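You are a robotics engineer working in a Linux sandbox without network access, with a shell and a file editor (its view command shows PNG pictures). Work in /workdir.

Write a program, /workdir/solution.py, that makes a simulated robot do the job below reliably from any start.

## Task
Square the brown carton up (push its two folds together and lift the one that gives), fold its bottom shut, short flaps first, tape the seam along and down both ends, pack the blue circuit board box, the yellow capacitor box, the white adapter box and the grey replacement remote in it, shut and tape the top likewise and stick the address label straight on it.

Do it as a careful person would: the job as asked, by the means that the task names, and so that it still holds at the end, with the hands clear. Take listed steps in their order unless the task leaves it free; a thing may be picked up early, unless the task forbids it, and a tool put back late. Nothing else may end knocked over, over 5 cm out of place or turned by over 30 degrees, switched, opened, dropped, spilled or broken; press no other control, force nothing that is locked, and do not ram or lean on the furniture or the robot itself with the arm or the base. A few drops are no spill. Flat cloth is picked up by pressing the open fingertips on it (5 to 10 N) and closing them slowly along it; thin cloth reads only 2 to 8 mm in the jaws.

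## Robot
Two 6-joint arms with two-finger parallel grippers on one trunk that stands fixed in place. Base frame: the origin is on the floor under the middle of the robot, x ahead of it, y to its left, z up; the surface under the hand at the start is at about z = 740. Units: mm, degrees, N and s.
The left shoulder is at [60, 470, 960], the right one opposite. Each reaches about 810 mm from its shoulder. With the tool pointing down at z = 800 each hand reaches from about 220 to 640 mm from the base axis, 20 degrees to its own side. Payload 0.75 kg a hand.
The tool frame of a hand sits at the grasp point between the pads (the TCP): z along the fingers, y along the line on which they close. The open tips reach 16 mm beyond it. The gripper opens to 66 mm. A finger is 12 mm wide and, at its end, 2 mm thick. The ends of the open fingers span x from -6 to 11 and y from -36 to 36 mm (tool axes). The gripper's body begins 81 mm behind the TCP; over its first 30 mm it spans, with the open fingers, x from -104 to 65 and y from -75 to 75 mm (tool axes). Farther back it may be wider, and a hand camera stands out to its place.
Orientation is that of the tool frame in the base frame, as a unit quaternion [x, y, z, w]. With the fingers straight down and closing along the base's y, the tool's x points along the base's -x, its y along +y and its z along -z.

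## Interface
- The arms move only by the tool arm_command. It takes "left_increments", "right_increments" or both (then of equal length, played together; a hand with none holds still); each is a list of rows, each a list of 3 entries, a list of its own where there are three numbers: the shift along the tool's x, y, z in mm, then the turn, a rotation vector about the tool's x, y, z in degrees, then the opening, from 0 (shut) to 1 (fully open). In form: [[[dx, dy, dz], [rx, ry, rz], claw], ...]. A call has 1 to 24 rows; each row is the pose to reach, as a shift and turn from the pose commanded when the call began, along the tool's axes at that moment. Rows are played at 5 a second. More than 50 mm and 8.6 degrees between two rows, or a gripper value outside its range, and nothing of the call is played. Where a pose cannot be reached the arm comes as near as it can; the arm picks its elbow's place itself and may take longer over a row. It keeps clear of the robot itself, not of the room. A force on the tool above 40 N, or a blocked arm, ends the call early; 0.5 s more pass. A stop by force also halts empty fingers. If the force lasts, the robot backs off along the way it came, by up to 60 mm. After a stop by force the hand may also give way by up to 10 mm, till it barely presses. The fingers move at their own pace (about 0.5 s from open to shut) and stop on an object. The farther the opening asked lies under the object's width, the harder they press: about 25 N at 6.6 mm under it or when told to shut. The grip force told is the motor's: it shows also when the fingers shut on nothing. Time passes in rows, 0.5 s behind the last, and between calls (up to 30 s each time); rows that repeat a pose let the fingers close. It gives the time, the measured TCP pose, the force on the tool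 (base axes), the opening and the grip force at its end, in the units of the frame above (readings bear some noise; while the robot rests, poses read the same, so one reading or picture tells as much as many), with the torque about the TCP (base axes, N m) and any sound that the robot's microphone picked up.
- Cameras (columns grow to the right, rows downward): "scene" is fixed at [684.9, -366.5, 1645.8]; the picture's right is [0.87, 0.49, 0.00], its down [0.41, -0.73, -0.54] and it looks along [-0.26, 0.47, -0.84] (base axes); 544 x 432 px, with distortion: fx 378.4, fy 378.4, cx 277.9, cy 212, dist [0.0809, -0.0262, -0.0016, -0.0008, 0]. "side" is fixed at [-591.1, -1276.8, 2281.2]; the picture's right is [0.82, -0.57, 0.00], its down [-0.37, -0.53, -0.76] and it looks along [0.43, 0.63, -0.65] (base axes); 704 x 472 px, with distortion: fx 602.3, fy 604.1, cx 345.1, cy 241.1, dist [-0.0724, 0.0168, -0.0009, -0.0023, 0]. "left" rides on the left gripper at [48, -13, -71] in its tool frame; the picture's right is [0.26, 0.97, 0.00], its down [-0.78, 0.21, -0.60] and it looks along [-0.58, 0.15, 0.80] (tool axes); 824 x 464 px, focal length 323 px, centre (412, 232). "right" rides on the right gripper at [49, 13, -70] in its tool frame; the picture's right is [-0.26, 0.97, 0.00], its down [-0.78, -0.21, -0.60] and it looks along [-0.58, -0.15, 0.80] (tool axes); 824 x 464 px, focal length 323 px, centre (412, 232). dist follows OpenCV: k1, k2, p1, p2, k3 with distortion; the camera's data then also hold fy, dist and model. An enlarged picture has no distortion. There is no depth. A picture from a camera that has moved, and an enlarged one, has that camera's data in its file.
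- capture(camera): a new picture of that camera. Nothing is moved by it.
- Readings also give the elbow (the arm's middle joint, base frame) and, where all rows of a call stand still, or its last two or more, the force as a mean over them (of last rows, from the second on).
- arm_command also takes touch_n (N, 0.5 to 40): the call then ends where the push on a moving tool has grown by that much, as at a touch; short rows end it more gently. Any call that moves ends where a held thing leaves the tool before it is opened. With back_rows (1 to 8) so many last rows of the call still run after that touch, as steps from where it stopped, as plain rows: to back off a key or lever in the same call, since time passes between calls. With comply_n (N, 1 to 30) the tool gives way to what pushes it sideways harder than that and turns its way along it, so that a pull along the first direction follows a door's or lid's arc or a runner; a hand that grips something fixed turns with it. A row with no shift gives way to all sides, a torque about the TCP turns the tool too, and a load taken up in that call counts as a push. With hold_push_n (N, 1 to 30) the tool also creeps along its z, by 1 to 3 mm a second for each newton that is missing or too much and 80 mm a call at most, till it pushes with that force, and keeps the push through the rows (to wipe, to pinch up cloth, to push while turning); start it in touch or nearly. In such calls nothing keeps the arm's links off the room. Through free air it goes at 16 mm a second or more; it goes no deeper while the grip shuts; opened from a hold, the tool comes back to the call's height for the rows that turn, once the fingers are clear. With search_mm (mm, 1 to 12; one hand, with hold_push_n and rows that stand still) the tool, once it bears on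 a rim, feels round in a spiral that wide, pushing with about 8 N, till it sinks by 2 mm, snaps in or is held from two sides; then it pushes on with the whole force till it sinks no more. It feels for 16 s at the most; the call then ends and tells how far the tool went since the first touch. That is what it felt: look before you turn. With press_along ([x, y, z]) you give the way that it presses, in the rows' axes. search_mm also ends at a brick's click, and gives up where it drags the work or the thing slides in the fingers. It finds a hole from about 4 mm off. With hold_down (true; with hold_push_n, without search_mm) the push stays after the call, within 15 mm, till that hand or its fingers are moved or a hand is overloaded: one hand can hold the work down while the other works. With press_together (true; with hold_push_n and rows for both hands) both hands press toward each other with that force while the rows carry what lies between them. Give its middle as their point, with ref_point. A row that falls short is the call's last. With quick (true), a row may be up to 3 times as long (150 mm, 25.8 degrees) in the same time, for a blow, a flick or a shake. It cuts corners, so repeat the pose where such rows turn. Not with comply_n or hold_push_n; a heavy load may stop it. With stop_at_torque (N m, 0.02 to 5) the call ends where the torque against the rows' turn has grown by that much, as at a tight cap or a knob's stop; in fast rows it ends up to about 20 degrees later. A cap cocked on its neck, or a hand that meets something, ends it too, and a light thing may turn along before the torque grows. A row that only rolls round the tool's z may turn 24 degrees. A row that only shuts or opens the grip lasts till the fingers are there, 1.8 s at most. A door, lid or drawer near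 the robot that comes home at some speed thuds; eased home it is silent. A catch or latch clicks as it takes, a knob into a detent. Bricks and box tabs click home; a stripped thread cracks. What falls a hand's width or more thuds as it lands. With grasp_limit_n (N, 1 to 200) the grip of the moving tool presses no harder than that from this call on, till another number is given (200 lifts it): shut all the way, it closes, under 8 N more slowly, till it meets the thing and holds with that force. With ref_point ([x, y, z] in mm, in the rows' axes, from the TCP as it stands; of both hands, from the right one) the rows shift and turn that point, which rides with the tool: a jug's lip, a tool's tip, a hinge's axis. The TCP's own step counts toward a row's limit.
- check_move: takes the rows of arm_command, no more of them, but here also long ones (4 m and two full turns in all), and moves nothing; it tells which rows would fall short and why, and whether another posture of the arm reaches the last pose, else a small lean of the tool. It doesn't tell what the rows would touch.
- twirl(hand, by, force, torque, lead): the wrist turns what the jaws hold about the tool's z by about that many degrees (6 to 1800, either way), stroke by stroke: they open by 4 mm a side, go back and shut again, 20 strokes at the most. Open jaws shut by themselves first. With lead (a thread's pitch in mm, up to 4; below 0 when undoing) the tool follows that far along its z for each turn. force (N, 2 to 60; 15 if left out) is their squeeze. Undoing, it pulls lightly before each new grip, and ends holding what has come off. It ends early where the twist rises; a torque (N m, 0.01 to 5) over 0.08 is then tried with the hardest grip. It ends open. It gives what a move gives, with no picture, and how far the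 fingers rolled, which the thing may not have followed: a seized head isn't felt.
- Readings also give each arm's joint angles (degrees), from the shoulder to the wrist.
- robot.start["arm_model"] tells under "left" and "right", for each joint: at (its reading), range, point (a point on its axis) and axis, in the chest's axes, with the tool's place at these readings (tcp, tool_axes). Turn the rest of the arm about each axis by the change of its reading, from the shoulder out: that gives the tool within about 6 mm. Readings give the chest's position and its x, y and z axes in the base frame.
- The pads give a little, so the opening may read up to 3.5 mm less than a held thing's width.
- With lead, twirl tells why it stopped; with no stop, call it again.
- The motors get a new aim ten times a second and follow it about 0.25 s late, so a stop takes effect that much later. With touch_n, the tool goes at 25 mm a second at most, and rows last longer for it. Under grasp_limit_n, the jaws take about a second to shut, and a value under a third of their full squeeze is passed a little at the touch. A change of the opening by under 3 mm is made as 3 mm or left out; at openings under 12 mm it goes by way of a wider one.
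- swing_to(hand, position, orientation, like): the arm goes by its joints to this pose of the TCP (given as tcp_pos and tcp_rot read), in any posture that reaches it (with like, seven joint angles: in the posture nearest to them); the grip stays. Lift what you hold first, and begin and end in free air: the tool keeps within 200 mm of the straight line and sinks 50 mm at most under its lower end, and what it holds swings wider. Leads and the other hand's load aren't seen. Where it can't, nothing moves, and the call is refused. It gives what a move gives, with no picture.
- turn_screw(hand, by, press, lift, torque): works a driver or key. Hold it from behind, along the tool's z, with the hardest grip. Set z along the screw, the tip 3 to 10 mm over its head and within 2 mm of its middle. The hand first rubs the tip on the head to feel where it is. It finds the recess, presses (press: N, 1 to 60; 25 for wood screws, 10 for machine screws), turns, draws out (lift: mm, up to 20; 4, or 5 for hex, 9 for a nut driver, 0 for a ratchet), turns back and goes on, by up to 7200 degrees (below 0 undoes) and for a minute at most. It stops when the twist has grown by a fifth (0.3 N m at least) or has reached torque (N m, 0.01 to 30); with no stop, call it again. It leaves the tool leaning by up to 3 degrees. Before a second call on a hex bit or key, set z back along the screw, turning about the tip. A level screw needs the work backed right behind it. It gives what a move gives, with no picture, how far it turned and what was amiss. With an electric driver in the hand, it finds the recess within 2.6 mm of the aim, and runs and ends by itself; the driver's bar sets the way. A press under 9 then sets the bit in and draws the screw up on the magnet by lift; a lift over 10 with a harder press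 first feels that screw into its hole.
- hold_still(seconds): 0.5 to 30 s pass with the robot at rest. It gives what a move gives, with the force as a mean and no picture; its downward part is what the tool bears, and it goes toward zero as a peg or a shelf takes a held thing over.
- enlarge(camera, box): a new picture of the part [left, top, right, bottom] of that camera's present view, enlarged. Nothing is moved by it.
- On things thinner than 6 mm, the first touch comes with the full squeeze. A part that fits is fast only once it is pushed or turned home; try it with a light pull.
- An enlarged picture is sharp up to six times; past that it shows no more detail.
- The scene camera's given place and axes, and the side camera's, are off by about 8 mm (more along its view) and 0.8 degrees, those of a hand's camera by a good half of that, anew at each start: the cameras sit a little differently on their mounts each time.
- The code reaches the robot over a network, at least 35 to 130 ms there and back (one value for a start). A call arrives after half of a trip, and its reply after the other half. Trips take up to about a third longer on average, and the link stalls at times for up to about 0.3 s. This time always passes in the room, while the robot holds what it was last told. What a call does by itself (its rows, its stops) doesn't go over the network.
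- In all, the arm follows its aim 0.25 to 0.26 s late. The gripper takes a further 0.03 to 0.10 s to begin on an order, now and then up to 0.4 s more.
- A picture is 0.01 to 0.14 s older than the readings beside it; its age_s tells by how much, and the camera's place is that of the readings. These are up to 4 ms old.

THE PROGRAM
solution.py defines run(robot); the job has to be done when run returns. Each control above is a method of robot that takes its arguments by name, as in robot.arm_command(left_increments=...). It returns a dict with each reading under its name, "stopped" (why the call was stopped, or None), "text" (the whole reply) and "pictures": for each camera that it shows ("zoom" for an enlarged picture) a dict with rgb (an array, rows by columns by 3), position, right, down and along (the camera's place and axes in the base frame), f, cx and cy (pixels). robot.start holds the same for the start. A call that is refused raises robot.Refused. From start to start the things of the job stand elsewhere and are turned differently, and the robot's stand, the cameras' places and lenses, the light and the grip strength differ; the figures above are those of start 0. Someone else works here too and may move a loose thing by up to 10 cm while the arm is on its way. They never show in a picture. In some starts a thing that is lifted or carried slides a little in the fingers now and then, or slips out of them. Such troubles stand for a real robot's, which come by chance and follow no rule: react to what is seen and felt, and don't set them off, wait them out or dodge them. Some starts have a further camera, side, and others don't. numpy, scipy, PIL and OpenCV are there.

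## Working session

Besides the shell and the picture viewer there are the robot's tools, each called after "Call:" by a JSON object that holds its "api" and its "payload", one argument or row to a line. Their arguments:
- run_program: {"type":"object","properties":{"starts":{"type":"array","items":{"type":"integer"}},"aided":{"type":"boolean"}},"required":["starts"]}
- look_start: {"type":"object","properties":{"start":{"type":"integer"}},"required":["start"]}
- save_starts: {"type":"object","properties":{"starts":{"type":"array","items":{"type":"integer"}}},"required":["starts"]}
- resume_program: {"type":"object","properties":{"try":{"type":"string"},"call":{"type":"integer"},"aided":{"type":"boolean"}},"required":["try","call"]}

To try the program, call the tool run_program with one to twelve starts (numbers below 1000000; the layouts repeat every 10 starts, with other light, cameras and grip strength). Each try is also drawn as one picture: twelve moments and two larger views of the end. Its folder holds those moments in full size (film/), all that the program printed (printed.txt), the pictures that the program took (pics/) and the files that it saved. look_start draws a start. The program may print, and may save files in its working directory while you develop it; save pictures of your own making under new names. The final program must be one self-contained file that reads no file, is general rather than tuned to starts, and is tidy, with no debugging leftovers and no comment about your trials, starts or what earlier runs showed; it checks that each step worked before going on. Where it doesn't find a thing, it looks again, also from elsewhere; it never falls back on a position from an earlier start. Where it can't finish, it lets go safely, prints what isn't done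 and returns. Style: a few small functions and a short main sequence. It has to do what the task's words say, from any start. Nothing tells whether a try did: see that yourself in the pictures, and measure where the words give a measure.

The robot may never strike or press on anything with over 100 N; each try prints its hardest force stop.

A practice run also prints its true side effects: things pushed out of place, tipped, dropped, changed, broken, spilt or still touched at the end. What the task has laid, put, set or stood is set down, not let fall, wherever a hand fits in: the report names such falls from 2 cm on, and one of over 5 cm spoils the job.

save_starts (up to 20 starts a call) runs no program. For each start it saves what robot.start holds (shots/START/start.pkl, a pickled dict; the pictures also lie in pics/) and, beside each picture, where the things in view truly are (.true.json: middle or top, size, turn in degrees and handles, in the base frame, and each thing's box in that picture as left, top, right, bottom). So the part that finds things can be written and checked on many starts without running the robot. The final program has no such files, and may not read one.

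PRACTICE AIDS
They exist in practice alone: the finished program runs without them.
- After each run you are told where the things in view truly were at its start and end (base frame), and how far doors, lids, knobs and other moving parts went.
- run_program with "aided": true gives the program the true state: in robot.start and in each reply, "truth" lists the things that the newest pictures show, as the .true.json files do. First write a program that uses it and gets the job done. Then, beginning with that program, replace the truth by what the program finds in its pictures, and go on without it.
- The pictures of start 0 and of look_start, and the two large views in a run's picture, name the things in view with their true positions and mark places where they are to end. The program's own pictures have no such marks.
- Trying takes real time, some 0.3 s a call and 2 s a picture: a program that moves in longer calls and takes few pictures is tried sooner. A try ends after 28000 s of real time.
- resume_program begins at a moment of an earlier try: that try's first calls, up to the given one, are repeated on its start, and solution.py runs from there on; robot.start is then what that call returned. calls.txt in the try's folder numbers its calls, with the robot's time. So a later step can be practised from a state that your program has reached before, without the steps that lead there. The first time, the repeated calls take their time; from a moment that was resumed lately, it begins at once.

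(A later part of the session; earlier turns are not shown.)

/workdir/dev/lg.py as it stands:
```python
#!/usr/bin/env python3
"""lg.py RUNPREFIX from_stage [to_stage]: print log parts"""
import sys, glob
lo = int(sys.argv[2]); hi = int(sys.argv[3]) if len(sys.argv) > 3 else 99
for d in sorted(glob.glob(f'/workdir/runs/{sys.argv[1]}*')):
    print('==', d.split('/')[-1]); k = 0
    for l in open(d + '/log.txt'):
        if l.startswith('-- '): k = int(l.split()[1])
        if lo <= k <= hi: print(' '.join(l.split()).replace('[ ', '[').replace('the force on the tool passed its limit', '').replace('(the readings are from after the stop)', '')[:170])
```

Call:
{"api": "run_program", "payload": {
  "starts": [0,1,3,4,5,7,9],
  "aided": true
}}

```text
start 0: the program ran to its end; ended at 2873 s after 1369 calls; force stops 0; side effects: none; picture: runs/068_start0/film.png
truly, at the start (base frame, mm): brown carton middle [383.0, 173.0, 742.0], turned -71.0 degrees; blue circuit board box middle [421.0, 536.0, 753.0], turned 1.0 degrees; brown carton inside top [341.0, 158.0, 818.0], turned -71.0 degrees; yellow capacitor box middle [404.0, 434.0, 755.0], turned -85.0 degrees; white adapter box middle [517.0, 406.0, 757.0], turned -98.0 degrees; grey replacement remote middle [389.0, -308.0, 749.0], turned -174.0 degrees; address label middle [603.0, 457.0, 815.0], turned -85.0 degrees; brown carton back bottom flap middle [348.0, 2.0, 751.0], turned to 0.0 degrees (shut 90.0, open 0.0); brown carton back wall middle [432.0, 31.0, 751.0], turned to 178.0 degrees (shut 90.0, open 0.0); brown carton front bottom flap middle [299.0, 144.0, 742.0], turned to 0.0 degrees (shut 90.0, open 0.0); brown carton left bottom flap middle [292.0, 178.0, 748.0], turned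 to 0.0 degrees (shut 90.0, open 0.0); brown carton left wall middle [372.0, 206.0, 748.0], turned to 2.0 degrees (shut 90.0, open 0.0); red tape gun middle [474.0, -123.0, 769.0], turned -7.0 degrees; brown carton back top flap middle [516.0, 60.0, 751.0], turned to 0.0 degrees (shut 90.0, open 0.0); brown carton left top flap middle [452.0, 233.0, 748.0], turned to 0.0 degrees (shut 90.0, open 0.0); label feeder middle [629.0, 460.0, 777.0], turned -85.0 degrees
truly, at the end (base frame, mm): brown carton middle [454.0, 45.0, 792.0], turned -180.0 degrees; blue circuit board box middle [451.0, 122.0, 756.0], turned -90.0 degrees; brown carton inside top [454.0, 122.0, 748.0], turned -180.0 degrees; yellow capacitor box middle [525.0, 124.0, 762.0], turned -89.0 degrees; white adapter box middle [379.0, 124.0, 764.0], turned -90.0 degrees; grey replacement remote middle [460.0, 114.0, 789.0], turned -180.0 degrees; address label middle [541.0, 451.0, 783.0], turned -85.0 degrees; brown carton back top flap middle [452.0, 161.0, 843.0], turned to 89.5 degrees (shut 90.0, open 0.0); green polish jar middle [322.0, -538.0, 769.0], turned -90.0 degrees; brown carton right top flap middle [379.0, 122.0, 839.0], turned to 90.0 degrees (shut 90.0, open 0.0); red screen brush middle [318.0, -478.0, 785.0], turned -90.0 degrees; brown carton back wall middle [452.0, 199.0, 792.0], turned to 90.6 degrees (shut 90.0, open 0.0); brown carton front top flap middle [454.0, 83.0, 843.0], turned to 90.3 degrees (shut 90.0, open 0.0); brown carton left top flap middle [527.0, 122.0, 839.0], turned to 90.0 degrees (shut 90.0, open 0.0); brown carton right wall middle [341.0, 122.0, 792.0], turned to 89.4 degrees (shut 90.0, open 0.0); brown carton back bottom flap middle [452.0, 161.0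, 742.0], turned to 90.0 degrees (shut 90.0, open 0.0)
truly, parts that move: brown carton back bottom flap turns from 90 (shut) to 0 (open) degrees: 0 at the start, -2.5 to 90.4 on the way, 90 at the end; brown carton back wall turns from 90 (shut) to 0 (open) degrees: 178 at the start, 45 to 178 on the way, 90.6 at the end; brown carton front bottom flap turns from 90 (shut) to 0 (open) degrees: 0 at the start, -1.4 to 90.4 on the way, 90 at the end; brown carton left bottom flap turns from 90 (shut) to 0 (open) degrees: 0 at the start, -0.5 to 142.4 on the way, 89.7 at the end; brown carton left wall turns from 90 (shut) to 0 (open) degrees: 2 at the start, 2 to 135 on the way, 89.4 at the end; brown carton back top flap turns from 90 (shut) to 0 (open) degrees: 0 at the start, -84.3 to 90.3 on the way, 89.5 at the end; brown carton left top flap turns from 90 (shut) to 0 (open) degrees: 0 at the start, -56.3 to 122.4 on the way, 90 at the end; brown carton front top flap turns from 90 (shut) to 0 (open) degrees: 0 at the start, -77.2 to 90.3 on the way, 90.3 at the end
TROUBLE at stage 19 2872.9 given up []

start 1: the program ran to its end; ended at 551 s after 300 calls; force stops 3, the hardest at 40 N; side effects: so gun is still touched; picture: runs/068_start1/film.png
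truly, at the start (base frame, mm): brown carton middle [434.0, 219.0, 742.0], turned -74.0 degrees; blue circuit board box middle [374.0, 432.0, 753.0], turned -88.0 degrees; brown carton inside top [391.0, 206.0, 818.0], turned -74.0 degrees; yellow capacitor box middle [481.0, 403.0, 755.0], turned 22.0 degrees; white adapter box middle [512.0, 499.0, 757.0], turned 14.0 degrees; grey replacement remote middle [482.0, -283.0, 749.0], turned -173.0 degrees; address label middle [688.0, 493.0, 815.0], turned -123.0 degrees; brown carton back bottom flap middle [391.0, 50.0, 751.0], turned to 0.0 degrees (shut 90.0, open 0.0); brown carton right bottom flap middle [405.0, 17.0, 744.0], turned to -0.0 degrees (shut 90.0, open 0.0); brown carton back wall middle [477.0, 75.0, 751.0], turned to 178.0 degrees (shut 90.0, open 0.0); brown carton front bottom flap middle [349.0, 194.0, 742.0], turned to 0.0 degrees (shut 90.0, open 0.0); brown carton right wall middle [487.0, 41.0, 744.0], turned to 2.0 degrees (shut 90.0, open 0.0); brown carton left bottom flap middle [343.0, 228.0, 748.0], turned to 0.0 degrees (shut 90.0, open 0.0); brown carton left wall middle [424.0, 253.0, 748.0], turned to 2.0 degrees (shut 90.0, open 0.0); red tape gun middle [497.0, -148.0, 769.0], turned 11.0 degrees; brown carton back top flap middle [562.0, 100.0, 751.0], turned to 0.0 degrees (shut 90.0, open 0.0)
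truly, at the end (base frame, mm): brown carton middle [524.0, 52.0, 742.0], turned -74.0 degrees; blue circuit board box middle [374.0, 432.0, 753.0], turned -88.0 degrees; brown carton inside top [481.0, 40.0, 818.0], turned -74.0 degrees; yellow capacitor box middle [481.0, 403.0, 755.0], turned 22.0 degrees; white adapter box middle [512.0, 499.0, 757.0], turned 14.0 degrees; grey replacement remote middle [482.0, -283.0, 749.0], turned -173.0 degrees; address label middle [688.0, 493.0, 815.0], turned -123.0 degrees; green polish jar middle [372.0, -538.0, 769.0], turned -90.0 degrees; red screen brush middle [368.0, -478.0, 785.0], turned -90.0 degrees; brown carton left bottom flap middle [421.0, 104.0, 812.0], turned to 1.4 degrees (shut 90.0, open 0.0); brown carton left wall middle [502.0, 128.0, 812.0], turned to 64.0 degrees (shut 90.0, open 0.0); brown carton left top flap middle [584.0, 151.0, 812.0], turned to -0.0 degrees (shut 90.0, open 0.0); brown carton back bottom flap middle [456.0, -35.0, 880.0], turned to 0.0 degrees (shut 90.0, open 0.0); brown carton back wall middle [541.0, -11.0, 880.0], turned to 116.0 degrees (shut 90.0, open 0.0); screen care caddy middle [552.0, -465.0, 755.0], turned -90.0 degrees
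truly, parts that move: brown carton back bottom flap turns from 90 (shut) to 0 (open) degrees: 0 at the start, 0 to 0 on the way, 0 at the end; brown carton right bottom flap turns from 90 (shut) to 0 (open) degrees: -0 at the start, -0 to -0 on the way, 0 at the end; brown carton back wall turns from 90 (shut) to 0 (open) degrees: 178 at the start, 45 to 178 on the way, 116 at the end; brown carton front bottom flap turns from 90 (shut) to 0 (open) degrees: 0 at the start, 0 to 0.7 on the way, 0.7 at the end; brown carton right wall turns from 90 (shut) to 0 (open) degrees: 2 at the start, 2 to 135 on the way, 64 at the end; brown carton left bottom flap turns from 90 (shut) to 0 (open) degrees: 0 at the start, 0 to 2.2 on the way, 1.4 at the end; brown carton left wall turns from 90 (shut) to 0 (open) degrees: 2 at the start, 2 to 135 on the way, 64 at the end; brown carton back top flap turns from 90 (shut) to 0 (open) degrees: 0 at the start, 0 to 0 on the way, 0 at the end
TROUBLE at stage 5 551.1 given up []

start 3: the program ran to its end; ended at 565 s after 306 calls; force stops 3, the hardest at 44 N; side effects: so gun is still touched; picture: runs/068_start3/film.png
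truly, at the start (base frame, mm): brown carton middle [421.0, 206.0, 742.0], turned -83.0 degrees; blue circuit board box middle [353.0, 543.0, 753.0], turned 30.0 degrees; brown carton inside top [376.0, 201.0, 818.0], turned -83.0 degrees; yellow capacitor box middle [340.0, 414.0, 755.0], turned -103.0 degrees; white adapter box middle [496.0, 416.0, 757.0], turned -49.0 degrees; grey replacement remote middle [451.0, -303.0, 749.0], turned -15.0 degrees; address label middle [614.0, 496.0, 815.0], turned -73.0 degrees; brown carton back bottom flap middle [350.0, 47.0, 751.0], turned to 0.0 degrees (shut 90.0, open 0.0); brown carton back wall middle [438.0, 58.0, 751.0], turned to 178.0 degrees (shut 90.0, open 0.0); brown carton right wall middle [442.0, 23.0, 744.0], turned to 2.0 degrees (shut 90.0, open 0.0); brown carton front bottom flap middle [332.0, 196.0, 742.0], turned to 0.0 degrees (shut 90.0, open 0.0); brown carton left bottom flap middle [332.0, 231.0, 748.0], turned to 0.0 degrees (shut 90.0, open 0.0); red tape gun middle [466.0, -152.0, 769.0], turned 0.0 degrees; brown carton back top flap middle [526.0, 68.0, 751.0], turned to 0.0 degrees (shut 90.0, open 0.0); brown carton left wall middle [417.0, 241.0, 748.0], turned to 2.0 degrees (shut 90.0, open 0.0); brown carton front top flap middle [509.0, 217.0, 742.0], turned to 0.0 degrees (shut 90.0, open 0.0)
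truly, at the end (base frame, mm): brown carton middle [462.0, -79.0, 742.0], turned -100.0 degrees; blue circuit board box middle [353.0, 543.0, 753.0], turned 30.0 degrees; brown carton inside top [418.0, -71.0, 818.0], turned -100.0 degrees; yellow capacitor box middle [340.0, 414.0, 755.0], turned -103.0 degrees; white adapter box middle [496.0, 416.0, 757.0], turned -49.0 degrees; grey replacement remote middle [451.0, -303.0, 749.0], turned -15.0 degrees; address label middle [614.0, 496.0, 815.0], turned -73.0 degrees; green polish jar middle [322.0, -538.0, 769.0], turned -90.0 degrees; red screen brush middle [318.0, -478.0, 785.0], turned -90.0 degrees; screen care caddy middle [502.0, -465.0, 755.0], turned -90.0 degrees; label feeder middle [638.0, 504.0, 777.0], turned -73.0 degrees; brown carton left bottom flap middle [388.0, -11.0, 794.0], turned to -0.9 degrees (shut 90.0, open 0.0)
truly, parts that move: brown carton back bottom flap turns from 90 (shut) to 0 (open) degrees: 0 at the start, 0 to 0 on the way, 0 at the end; brown carton back wall turns from 90 (shut) to 0 (open) degrees: 178 at the start, 45 to 178 on the way, 144.3 at the end; brown carton right wall turns from 90 (shut) to 0 (open) degrees: 2 at the start, 2 to 135 on the way, 35.7 at the end; brown carton front bottom flap turns from 90 (shut) to 0 (open) degrees: 0 at the start, 0 to 3.4 on the way, 1.7 at the end; brown carton left bottom flap turns from 90 (shut) to 0 (open) degrees: 0 at the start, -1.2 to 0 on the way, -0.9 at the end; brown carton back top flap turns from 90 (shut) to 0 (open) degrees: 0 at the start, -0.2 to 0 on the way, -0.2 at the end; brown carton left wall turns from 90 (shut) to 0 (open) degrees: 2 at the start, 2 to 135 on the way, 35.7 at the end; brown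 carton front top flap turns from 90 (shut) to 0 (open) degrees: 0 at the start, -0.1 to 0.2 on the way, -0.1 at the end
TROUBLE at stage 5 565.1 given up []

start 4: the program ran to its end; ended at 2793 s after 1341 calls; force stops 0; side effects: so gun is still touched; picture: runs/068_start4/film.png
truly, at the start (base frame, mm): brown carton middle [346.0, 217.0, 742.0], turned -85.0 degrees; blue circuit board box middle [347.0, 505.0, 753.0], turned 112.0 degrees; brown carton inside top [301.0, 213.0, 818.0], turned -85.0 degrees; yellow capacitor box middle [499.0, 377.0, 755.0], turned 68.0 degrees; white adapter box middle [491.0, 510.0, 757.0], turned -87.0 degrees; grey replacement remote middle [446.0, -279.0, 749.0], turned -151.0 degrees; address label middle [638.0, 473.0, 815.0], turned -58.0 degrees; brown carton back bottom flap middle [270.0, 60.0, 751.0], turned to 0.0 degrees (shut 90.0, open 0.0); brown carton right bottom flap middle [277.0, 25.0, 744.0], turned to -0.0 degrees (shut 90.0, open 0.0); brown carton back wall middle [359.0, 68.0, 751.0], turned to 178.0 degrees (shut 90.0, open 0.0); brown carton back top flap middle [447.0, 75.0, 751.0], turned to 0.0 degrees (shut 90.0, open 0.0); red tape gun middle [414.0, -108.0, 769.0], turned -6.0 degrees; brown carton front bottom flap middle [257.0, 209.0, 742.0], turned to 0.0 degrees (shut 90.0, open 0.0); brown carton left bottom flap middle [258.0, 245.0, 748.0], turned to 0.0 degrees (shut 90.0, open 0.0); brown carton left wall middle [343.0, 252.0, 748.0], turned to 2.0 degrees (shut 90.0, open 0.0); brown carton front top flap middle [434.0, 225.0, 742.0], turned to 0.0 degrees (shut 90.0, open 0.0)
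truly, at the end (base frame, mm): brown carton middle [289.0, 26.0, 792.0], turned 180.0 degrees; blue circuit board box middle [347.0, 505.0, 753.0], turned 112.0 degrees; brown carton inside top [289.0, 103.0, 748.0], turned 180.0 degrees; yellow capacitor box middle [499.0, 377.0, 755.0], turned 68.0 degrees; white adapter box middle [491.0, 510.0, 757.0], turned -87.0 degrees; grey replacement remote middle [446.0, -279.0, 749.0], turned -151.0 degrees; address label middle [638.0, 473.0, 815.0], turned -58.0 degrees; brown carton back top flap middle [288.0, 180.0, 881.0], turned to -1.3 degrees (shut 90.0, open 0.0); brown carton left top flap middle [400.0, 102.0, 877.0], turned to 0.0 degrees (shut 90.0, open 0.0); green polish jar middle [272.0, -538.0, 769.0], turned -90.0 degrees; red screen brush middle [268.0, -478.0, 785.0], turned -90.0 degrees; brown carton back wall middle [288.0, 180.0, 793.0], turned to 90.8 degrees (shut 90.0, open 0.0); brown carton right top flap middle [176.0, 103.0, 877.0], turned to -1.2 degrees (shut 90.0, open 0.0); brown carton left wall middle [400.0, 102.0, 792.0], turned to 89.2 degrees (shut 90.0, open 0.0); brown carton front top flap middle [289.0, 25.0, 881.0], turned to -1.3 degrees (shut 90.0, open 0.0); screen care caddy middle [452.0, -465.0, 755.0], turned -90.0 degrees
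truly, parts that move: brown carton back bottom flap turns from 90 (shut) to 0 (open) degrees: 0 at the start, -2.5 to 90.3 on the way, 89.9 at the end; brown carton right bottom flap turns from 90 (shut) to 0 (open) degrees: -0 at the start, -0 to 140.4 on the way, 89.7 at the end; brown carton back wall turns from 90 (shut) to 0 (open) degrees: 178 at the start, 45 to 178 on the way, 90.8 at the end; brown carton back top flap turns from 90 (shut) to 0 (open) degrees: 0 at the start, -1.6 to 0.4 on the way, -1.3 at the end; brown carton front bottom flap turns from 90 (shut) to 0 (open) degrees: 0 at the start, -1.4 to 90.3 on the way, 90 at the end; brown carton left bottom flap turns from 90 (shut) to 0 (open) degrees: 0 at the start, 0 to 137.9 on the way, 89.7 at the end; brown carton left wall turns from 90 (shut) to 0 (open) degrees: 2 at the start, 2 to 135 on the way, 89.2 at the end; brown carton front top flap turns from 90 (shut) to 0 (open) degrees: 0 at the start, -1.4 to 2.5 on the way, -1.3 at the end
TROUBLE at stage 9 2792.7 given up []

start 5: the program ran to its end; ended at 219 s after 140 calls; force stops 0; side effects: none; picture: runs/068_start5/film.png
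truly, at the start (base frame, mm): brown carton middle [492.0, 212.0, 742.0], turned -87.0 degrees; blue circuit board box middle [491.0, 545.0, 753.0], turned 180.0 degrees; brown carton inside top [447.0, 209.0, 818.0], turned -87.0 degrees; yellow capacitor box middle [353.0, 436.0, 755.0], turned 43.0 degrees; white adapter box middle [509.0, 401.0, 757.0], turned -34.0 degrees; grey replacement remote middle [486.0, -249.0, 749.0], turned -179.0 degrees; address label middle [653.0, 466.0, 815.0], turned -111.0 degrees; brown carton back bottom flap middle [411.0, 57.0, 751.0], turned to 0.0 degrees (shut 90.0, open 0.0); brown carton front bottom flap middle [403.0, 207.0, 742.0], turned to 0.0 degrees (shut 90.0, open 0.0); brown carton back wall middle [500.0, 62.0, 751.0], turned to 178.0 degrees (shut 90.0, open 0.0); brown carton left bottom flap middle [405.0, 242.0, 748.0], turned to 0.0 degrees (shut 90.0, open 0.0); red tape gun middle [462.0, -117.0, 769.0], turned 9.0 degrees; brown carton left wall middle [490.0, 247.0, 748.0], turned to 2.0 degrees (shut 90.0, open 0.0); brown carton back top flap middle [588.0, 67.0, 751.0], turned to 0.0 degrees (shut 90.0, open 0.0); brown carton right top flap middle [586.0, 31.0, 744.0], turned to -0.0 degrees (shut 90.0, open 0.0); brown carton left top flap middle [575.0, 251.0, 748.0], turned to 0.0 degrees (shut 90.0, open 0.0)
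truly, at the end (base frame, mm): blue circuit board box middle [491.0, 545.0, 753.0], turned 180.0 degrees; brown carton inside top [447.0, 209.0, 818.0], turned -87.0 degrees; yellow capacitor box middle [353.0, 436.0, 755.0], turned 43.0 degrees; white adapter box middle [509.0, 401.0, 757.0], turned -34.0 degrees; grey replacement remote middle [486.0, -249.0, 749.0], turned -179.0 degrees; address label middle [653.0, 466.0, 815.0], turned -111.0 degrees; red tape gun middle [462.0, -117.0, 769.0], turned 9.0 degrees; brown carton right bottom flap middle [417.0, 23.0, 744.0], turned to -0.0 degrees (shut 90.0, open 0.0); brown carton left bottom flap middle [405.0, 242.0, 748.0], turned to 0.0 degrees (shut 90.0, open 0.0); brown carton back bottom flap middle [411.0, 57.0, 751.0], turned to 0.0 degrees (shut 90.0, open 0.0); brown carton left wall middle [490.0, 247.0, 748.0], turned to 2.0 degrees (shut 90.0, open 0.0); brown carton front bottom flap middle [403.0, 207.0, 742.0], turned to 0.0 degrees (shut 90.0, open 0.0); brown carton back wall middle [500.0, 62.0, 751.0], turned to 178.0 degrees (shut 90.0, open 0.0); red screen brush middle [318.0, -478.0, 785.0], turned -90.0 degrees; brown carton left top flap middle [575.0, 251.0, 748.0], turned to 0.0 degrees (shut 90.0, open 0.0); brown carton right top flap middle [586.0, 31.0, 744.0], turned to -0.0 degrees (shut 90.0, open 0.0)
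truly, parts that move: brown carton back bottom flap turns from 90 (shut) to 0 (open) degrees: 0 at the start, 0 to 0 on the way, 0 at the end; brown carton front bottom flap turns from 90 (shut) to 0 (open) degrees: 0 at the start, 0 to 0 on the way, 0 at the end; brown carton back wall turns from 90 (shut) to 0 (open) degrees: 178 at the start, 178 to 178 on the way, 178 at the end; brown carton left bottom flap turns from 90 (shut) to 0 (open) degrees: 0 at the start, 0 to 0 on the way, 0 at the end; brown carton left wall turns from 90 (shut) to 0 (open) degrees: 2 at the start, 2 to 2 on the way, 2 at the end; brown carton back top flap turns from 90 (shut) to 0 (open) degrees: 0 at the start, 0 to 0 on the way, 0 at the end; brown carton right top flap turns from 90 (shut) to 0 (open) degrees: -0 at the start, -0 to -0 on the way, -0 at the end; brown carton left top flap turns from 90 (shut) to 0 (open) degrees: 0 at the start, 0 to 0 on the way, 0 at the end
TROUBLE at stage 1 219.1 given up []

start 7: the program ran to its end; ended at 542 s after 291 calls; force stops 4, the hardest at 40 N; side effects: so gun is still touched; picture: runs/068_start7/film.png
truly, at the start (base frame, mm): brown carton middle [452.0, 243.0, 742.0], turned -83.0 degrees; blue circuit board box middle [336.0, 538.0, 753.0], turned 1.0 degrees; brown carton inside top [408.0, 238.0, 818.0], turned -83.0 degrees; yellow capacitor box middle [385.0, 432.0, 755.0], turned 24.0 degrees; white adapter box middle [535.0, 427.0, 757.0], turned -117.0 degrees; grey replacement remote middle [392.0, -286.0, 749.0], turned -144.0 degrees; address label middle [645.0, 498.0, 815.0], turned -76.0 degrees; brown carton back bottom flap middle [382.0, 84.0, 751.0], turned to 0.0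 degrees (shut 90.0, open 0.0); brown carton right bottom flap middle [390.0, 50.0, 744.0], turned to -0.0 degrees (shut 90.0, open 0.0); brown carton back wall middle [470.0, 95.0, 751.0], turned to 178.0 degrees (shut 90.0, open 0.0); brown carton right wall middle [475.0, 60.0, 744.0], turned to 2.0 degrees (shut 90.0, open 0.0); red tape gun middle [439.0, -129.0, 769.0], turned -5.0 degrees; brown carton front bottom flap middle [364.0, 233.0, 742.0], turned to 0.0 degrees (shut 90.0, open 0.0); brown carton left bottom flap middle [364.0, 268.0, 748.0], turned to 0.0 degrees (shut 90.0, open 0.0); brown carton left wall middle [448.0, 278.0, 748.0], turned to 2.0 degrees (shut 90.0, open 0.0); brown carton right top flap middle [559.0, 70.0, 744.0], turned to -0.0 degrees (shut 90.0, open 0.0)
truly, at the end (base frame, mm): brown carton middle [518.0, 8.0, 742.0], turned -92.0 degrees; blue circuit board box middle [336.0, 538.0, 753.0], turned 1.0 degrees; brown carton inside top [473.0, 9.0, 818.0], turned -92.0 degrees; yellow capacitor box middle [385.0, 432.0, 755.0], turned 24.0 degrees; white adapter box middle [535.0, 427.0, 757.0], turned -117.0 degrees; grey replacement remote middle [392.0, -286.0, 749.0], turned -144.0 degrees; address label middle [645.0, 498.0, 815.0], turned -76.0 degrees; green polish jar middle [322.0, -538.0, 769.0], turned -90.0 degrees; red screen brush middle [318.0, -478.0, 785.0], turned -90.0 degrees; brown carton left bottom flap middle [437.0, 107.0, 817.0], turned to -0.0 degrees (shut 90.0, open 0.0); brown carton left wall middle [522.0, 104.0, 817.0], turned to 77.8 degrees (shut 90.0, open 0.0); brown carton back bottom flap middle [428.0, -20.0, 892.0], turned to 0.0 degrees (shut 90.0, open 0.0); screen care caddy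 middle [502.0, -465.0, 755.0], turned -90.0 degrees; brown carton left top flap middle [606.0, 100.0, 817.0], turned to -0.0 degrees (shut 90.0, open 0.0); brown carton back wall middle [517.0, -24.0, 892.0], turned to 102.2 degrees (shut 90.0, open 0.0); label feeder middle [670.0, 504.0, 777.0], turned -76.0 degrees
truly, parts that move: brown carton back bottom flap turns from 90 (shut) to 0 (open) degrees: 0 at the start, 0 to 0 on the way, 0 at the end; brown carton right bottom flap turns from 90 (shut) to 0 (open) degrees: -0 at the start, -0 to -0 on the way, 0 at the end; brown carton back wall turns from 90 (shut) to 0 (open) degrees: 178 at the start, 45 to 178 on the way, 102.2 at the end; brown carton right wall turns from 90 (shut) to 0 (open) degrees: 2 at the start, 2 to 135 on the way, 77.8 at the end; brown carton front bottom flap turns from 90 (shut) to 0 (open) degrees: 0 at the start, 0 to 1.2 on the way, 1.2 at the end; brown carton left bottom flap turns from 90 (shut) to 0 (open) degrees: 0 at the start, 0 to 0 on the way, -0 at the end; brown carton left wall turns from 90 (shut) to 0 (open) degrees: 2 at the start, 2 to 135 on the way, 77.8 at the end; brown carton right top flap turns from 90 (shut) to 0 (open) degrees: -0 at the start, -0 to 0.2 on the way, 0.2 at the end
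TROUBLE at stage 5 541.7 given up []

start 9: the program ran to its end; ended at 557 s after 294 calls; force stops 4, the hardest at 41 N; side effects: so gun is still touched; picture: runs/068_start9/film.png
truly, at the start (base frame, mm): brown carton middle [502.0, 215.0, 742.0], turned -90.0 degrees; blue circuit board box middle [363.0, 502.0, 753.0], turned -114.0 degrees; brown carton inside top [457.0, 215.0, 818.0], turned -90.0 degrees; yellow capacitor box middle [492.0, 550.0, 755.0], turned -37.0 degrees; white adapter box middle [484.0, 421.0, 757.0], turned -75.0 degrees; grey replacement remote middle [468.0, -314.0, 749.0], turned 9.0 degrees; address label middle [672.0, 475.0, 815.0], turned -90.0 degrees; brown carton back bottom flap middle [413.0, 65.0, 751.0], turned to 0.0 degrees (shut 90.0, open 0.0); brown carton right bottom flap middle [417.0, 30.0, 744.0], turned to -0.0 degrees (shut 90.0, open 0.0); brown carton back wall middle [502.0, 65.0, 751.0], turned to 178.0 degrees (shut 90.0, open 0.0); brown carton right wall middle [502.0, 30.0, 744.0], turned to 2.0 degrees (shut 90.0, open 0.0); brown carton front bottom flap middle [413.0, 215.0, 742.0], turned to 0.0 degrees (shut 90.0, open 0.0); brown carton left bottom flap middle [417.0, 250.0, 748.0], turned to 0.0 degrees (shut 90.0, open 0.0); red tape gun middle [511.0, -140.0, 769.0], turned 0.0 degrees; brown carton back top flap middle [591.0, 65.0, 751.0], turned to 0.0 degrees (shut 90.0, open 0.0); brown carton left wall middle [502.0, 250.0, 748.0], turned to 2.0 degrees (shut 90.0, open 0.0)
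truly, at the end (base frame, mm): brown carton middle [524.0, 30.0, 742.0], turned -91.0 degrees; blue circuit board box middle [363.0, 502.0, 753.0], turned -114.0 degrees; brown carton inside top [480.0, 31.0, 818.0], turned -91.0 degrees; yellow capacitor box middle [492.0, 550.0, 755.0], turned -37.0 degrees; white adapter box middle [484.0, 421.0, 757.0], turned -75.0 degrees; grey replacement remote middle [468.0, -314.0, 749.0], turned 9.0 degrees; address label middle [672.0, 475.0, 815.0], turned -90.0 degrees; green polish jar middle [372.0, -538.0, 769.0], turned -90.0 degrees; red screen brush middle [368.0, -478.0, 785.0], turned -90.0 degrees; brown carton left bottom flap middle [440.0, 126.0, 817.0], turned to -0.0 degrees (shut 90.0, open 0.0); brown carton left wall middle [525.0, 125.0, 817.0], turned to 76.6 degrees (shut 90.0, open 0.0); brown carton back bottom flap middle [435.0, -3.0, 891.0], turned to 0.0 degrees (shut 90.0, open 0.0); brown carton left top flap middle [610.0, 124.0, 817.0], turned to -0.0 degrees (shut 90.0, open 0.0); brown carton back wall middle [524.0, -4.0, 891.0], turned to 103.4 degrees (shut 90.0, open 0.0); brown carton back top flap middle [613.0, -5.0, 891.0], turned to 0.0 degrees (shut 90.0, open 0.0); brown carton front bottom flap middle [435.0, 31.0, 743.0], turned to 1.2 degrees (shut 90.0, open 0.0)
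truly, parts that move: brown carton back bottom flap turns from 90 (shut) to 0 (open) degrees: 0 at the start, 0 to 0 on the way, 0 at the end; brown carton right bottom flap turns from 90 (shut) to 0 (open) degrees: -0 at the start, -0 to -0 on the way, 0 at the end; brown carton back wall turns from 90 (shut) to 0 (open) degrees: 178 at the start, 45 to 178 on the way, 103.4 at the end; brown carton right wall turns from 90 (shut) to 0 (open) degrees: 2 at the start, 2 to 135 on the way, 76.6 at the end; brown carton front bottom flap turns from 90 (shut) to 0 (open) degrees: 0 at the start, 0 to 1.2 on the way, 1.2 at the end; brown carton left bottom flap turns from 90 (shut) to 0 (open) degrees: 0 at the start, 0 to 0 on the way, -0 at the end; brown carton back top flap turns from 90 (shut) to 0 (open) degrees: 0 at the start, 0 to 0 on the way, 0 at the end; brown carton left wall turns from 90 (shut) to 0 (open) degrees: 2 at the start, 2 to 135 on the way, 76.6 at the end
TROUBLE at stage 5 556.8 given up []
```

```bash
cd /workdir/dev; for s in 0 1 3 4 7 9; do ./lg.py 068_start$s 4 4 | grep -E " box " | cut -c1-130; done; ./lg.py 068_start5 0 | cut -c1-150 | head -20;  ./lg.py 068_start3 1 1 | cut -c1-150; ./lg.py 068_start0 7 7 | cut -c1-135 | grep -v held | head -50
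```

```text
20 421s box [437.6 4.6 -1.3 90. 47.3 18.4 -92. 67.3] q0.81 3 | c[453 38 742]y-91t0 w93
25 466s box [404.6 -58.6 -23.1 90.7 0.7 1.2 1.8 1.2] q0.95 3 | c[377 -128 866]y-23t90 w89
20 408s box [448.5 55.1 3.4 90.1 44.8 9.9 76.8 75.3] q0.88 3 | c[449 43 742]y-90t0 w93
20 411s box [444. 48.6 2.6 92.4 40.5 10.7 77.7 76.3] q0.88 3 | c[441 34 742]y-90t0 w90
113 1283s box [431.2 51.2 -5.2 91.2 47.6 3.5 79.1 82.7] q0.85 3 | c[439 46 742]y-91t0 w93
118 1326s box [398.5 -53.2 -23.4 89.7 7. 16.1 5.3 21.6] q0.93 3 | c[364 -117 866]y-23t90 w89
20 409s box [449.7 43.8 -1.7 86.3 51.6 0.4 80.3 77.8] q0.89 3 | c[446 33 742]y-90t0 w93
20 418s box [436.3 31.2 0.6 90.3 43.2 -1.7 78.6 -111.5] q0.89 3 | c[448 29 742]y-91t0 w92
== 068_start5
-- 0 calibrate
calibration 16902 0.2 2030 4026
1 155s lying [493.7 206.4 735.3 93.6 1.7] q0.98 3 | c[492 212 742]y-87t0 w2
-- 1 clear_gun_away
2 155s gun [466.2 -115. 799.6 10. ] q0.93 2 |
3 188s gun [494.4 -63.7 799.2 264.2] q0.65 2 | red ta[462 -117 769]y9.0t0
RAISE the right hand cannot reach [400. -122. 969.] ['travel', 'go', 'move', 'plan', 'order']
clear_gun_away: the right hand cannot reach [400. -122. 969.]
WITHDRAW 194.3
4 194s mishap r:e[-16 -25 21]F[-8 -10 -4]w66 blue c[491 545 753]y180.0t0 yellow[353 436 755]y43.0t0 white [509 401 757]y-34.0t0 grey r[486 -249 749]y-
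RAISE the right hand cannot reach [365. -155. 1037.] ['shift', 'go', 'move', 'plan', 'order']
WITHDRAW FAILED Trouble('the right hand cannot reach [365. -155. 1037.]')
WITHDRAW 196.1
5 196s mishap r:e[-1 -15 -25]F[3 5 -1]w66 blue c[491 545 753]y180.0t0 yellow[353 436 755]y43.0t0 white [509 401 757]y-34.0t0 grey r[486 -249 749]y-179
RAISE the right hand cannot reach [365. -155. 1037.] ['shift', 'go', 'move', 'plan', 'order']
WITHDRAW FAILED Trouble('the right hand cannot reach [365. -155. 1037.]')
WITHDRAW 197.8
6 198s mishap r:e[-1 -15 -23]F[2 3 -1]w66 blue c[491 545 753]y180.0t0 yellow[353 436 755]y43.0t0 white [509 401 757]y-34.0t0 grey r[486 -249 749]y-179
RAISE the right hand cannot reach [365. -155. 1038.] ['shift', 'go', 'move', 'plan', 'order']
== 068_start3
-- 1 clear_gun_away
2 150s gun [472.8 -149.7 800.3 0.5] q0.91 2 |
3 185s gun [472.3 -149.9 798.2 0.7] q0.94 2 | red ta[466 -152 769]y0.0t0
4 193s lift r:e[0 0 -6]F[4 6 -11]w22 ROLLER[426 63 -6] lean83 tilt89 yaw132 red ta[467 -152 796]y1.0t1 w2
5 199s held [-193.6 34.1 -7.8 1.6 0.4 0.2] q0.88 1 | red ta[18 -181 974]y21.0t2
6 206s laid l:e[-3 2 9]F[0 1 0]w66 red ta[17 -181 861]y20.0t0 w2
7 210s gun [21. -179.5 889.5 20.8] q0.87 2 | red ta[17 -181 862]y20.0t0
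== 068_start0
-- 7 tape
30 662s box [406.2 -61.7 -25. 91.5 86.8 93.9 58. 57.8] q0.97 3 | c[378 -130 866]y-25t90 fb53 bb53 w90 lb87 rb90
31 677s straddle l:e[-1 4 -9]F[-2 -3 22]w45 c[377 -131 866]y-24t90 lb90 w90 bb90 fb90 rb90
32 688s gun [21.6 -179.6 887.2 20.6] q0.91 2 | red ta[26 -179 862]y20.0t0
33 696s lift l:e[0 4 -10]F[-2 -1 20]w45 ROLLER[-165 -198 -54] lean80 tilt83 yaw146 c[377 -131 866]y-24t90 lb90 w90 red ta[27 -179 885]y
36 714s near l:e[0 4 -9]F[-1 1 20]w45 r:e[1 0 0]F[-10 -7 -9]w22 ROLLER[143 1 -51] lean12 tilt-1 yaw-1 c[377 -131 866]y-24t90 lb90 w90 b
TXT 720.1 heard: rip, rip, rip
37 721s far l:e[0 4 -9]F[-1 1 20]w45 r:e[-4 6 7]F[13 6 2]w23 ROLLER[117 8 3] lean21 tilt-2 yaw-2 c[377 -131 866]y-24t90 lb90 w90 bb90 f
TXT 726.5 heard: rip
TXT 728.4 heard: rip
38 728s along l:e[0 5 -9]F[-1 0 20]w45 r:e[-1 -2 -1]F[6 7 9]w22 ROLLER[36 -2 7] lean25 tilt0 yaw-1 c[377 -131 866]y-24t90 lb91 w90 bb90
TXT 737.1 heard: rip, rip, rip
TXT 747.3 heard: rip, rip, rip
TXT 751.9 heard: rip
41 756s edge l:e[2 2 -3]F[2 -1 17]w0 r:e[0 -1 -1]F[-3 12 -4]w22 ROLLER[-128 7 -12] lean56 tilt-0 yaw1 c[377 -131 866]y-24t90 bb90 w90 r
42 758s touch l:e[2 2 -3]F[1 0 16]w0 r:e[-4 1 -1]F[-4 14 -4]w22 ROLLER[-124 6 -16] lean55 tilt-0 yaw1 c[377 -131 866]y-24t90 bb90 w90 r
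TXT 759.2 heard: rip
43 759s press l:e[3 2 -3]F[4 -2 15]w0 r:e[-1 -1 2]F[-6 1 -3]w24 ROLLER[-125 7 -18] lean54 tilt-1 yaw-2 c[380 -133 866]y-23t90 bb90 w90 
TXT 761.6 heard: rip
44 762s down l:e[3 3 -3]F[2 -2 16]w0 r:e[-1 0 3]F[-7 3 0]w24 ROLLER[-124 8 -43] lean55 tilt-1 yaw-2 c[380 -133 866]y-23t90 bb90 w90 rb9
TXT 767.2 heard: rip, snap
45 769s cut l:e[3 2 -3]F[0 -1 16]w0 r:e[-1 -2 2]F[-3 2 -6]w23 ROLLER[-138 7 -47] lean15 tilt-1 yaw-0 c[380 -133 866]y-23t90 bb90 w90 rb
47 791s laid l:e[3 -1 8]F[3 -2 -2]w0 c[379 -131 866]y-23t90 red ta[28 -183 862]y18.0t0 bb90 rb91 fb90 w90 lb90
48 795s gun [23.6 -183.3 886.5 18.8] q0.89 2 | red ta[28 -183 862]y18.0t0
49 811s box [406.2 -61.9 -23.8 91.5 95.8 91.5 98.9 91.5] q0.95 3 | c[379 -131 866]y-23t90 w90 bb90 lb90 fb90
tape [7.4 11.6 16.6 19.9]
50 811s tape [0.] q0.00 1 |
tape [20.9 21.2 21.5 21.9]
51 817s tape [0.] q0.00 1 |
tape [11.7 12.4 13. 14.5]
52 823s tape [0.] q0.00 1 |
```

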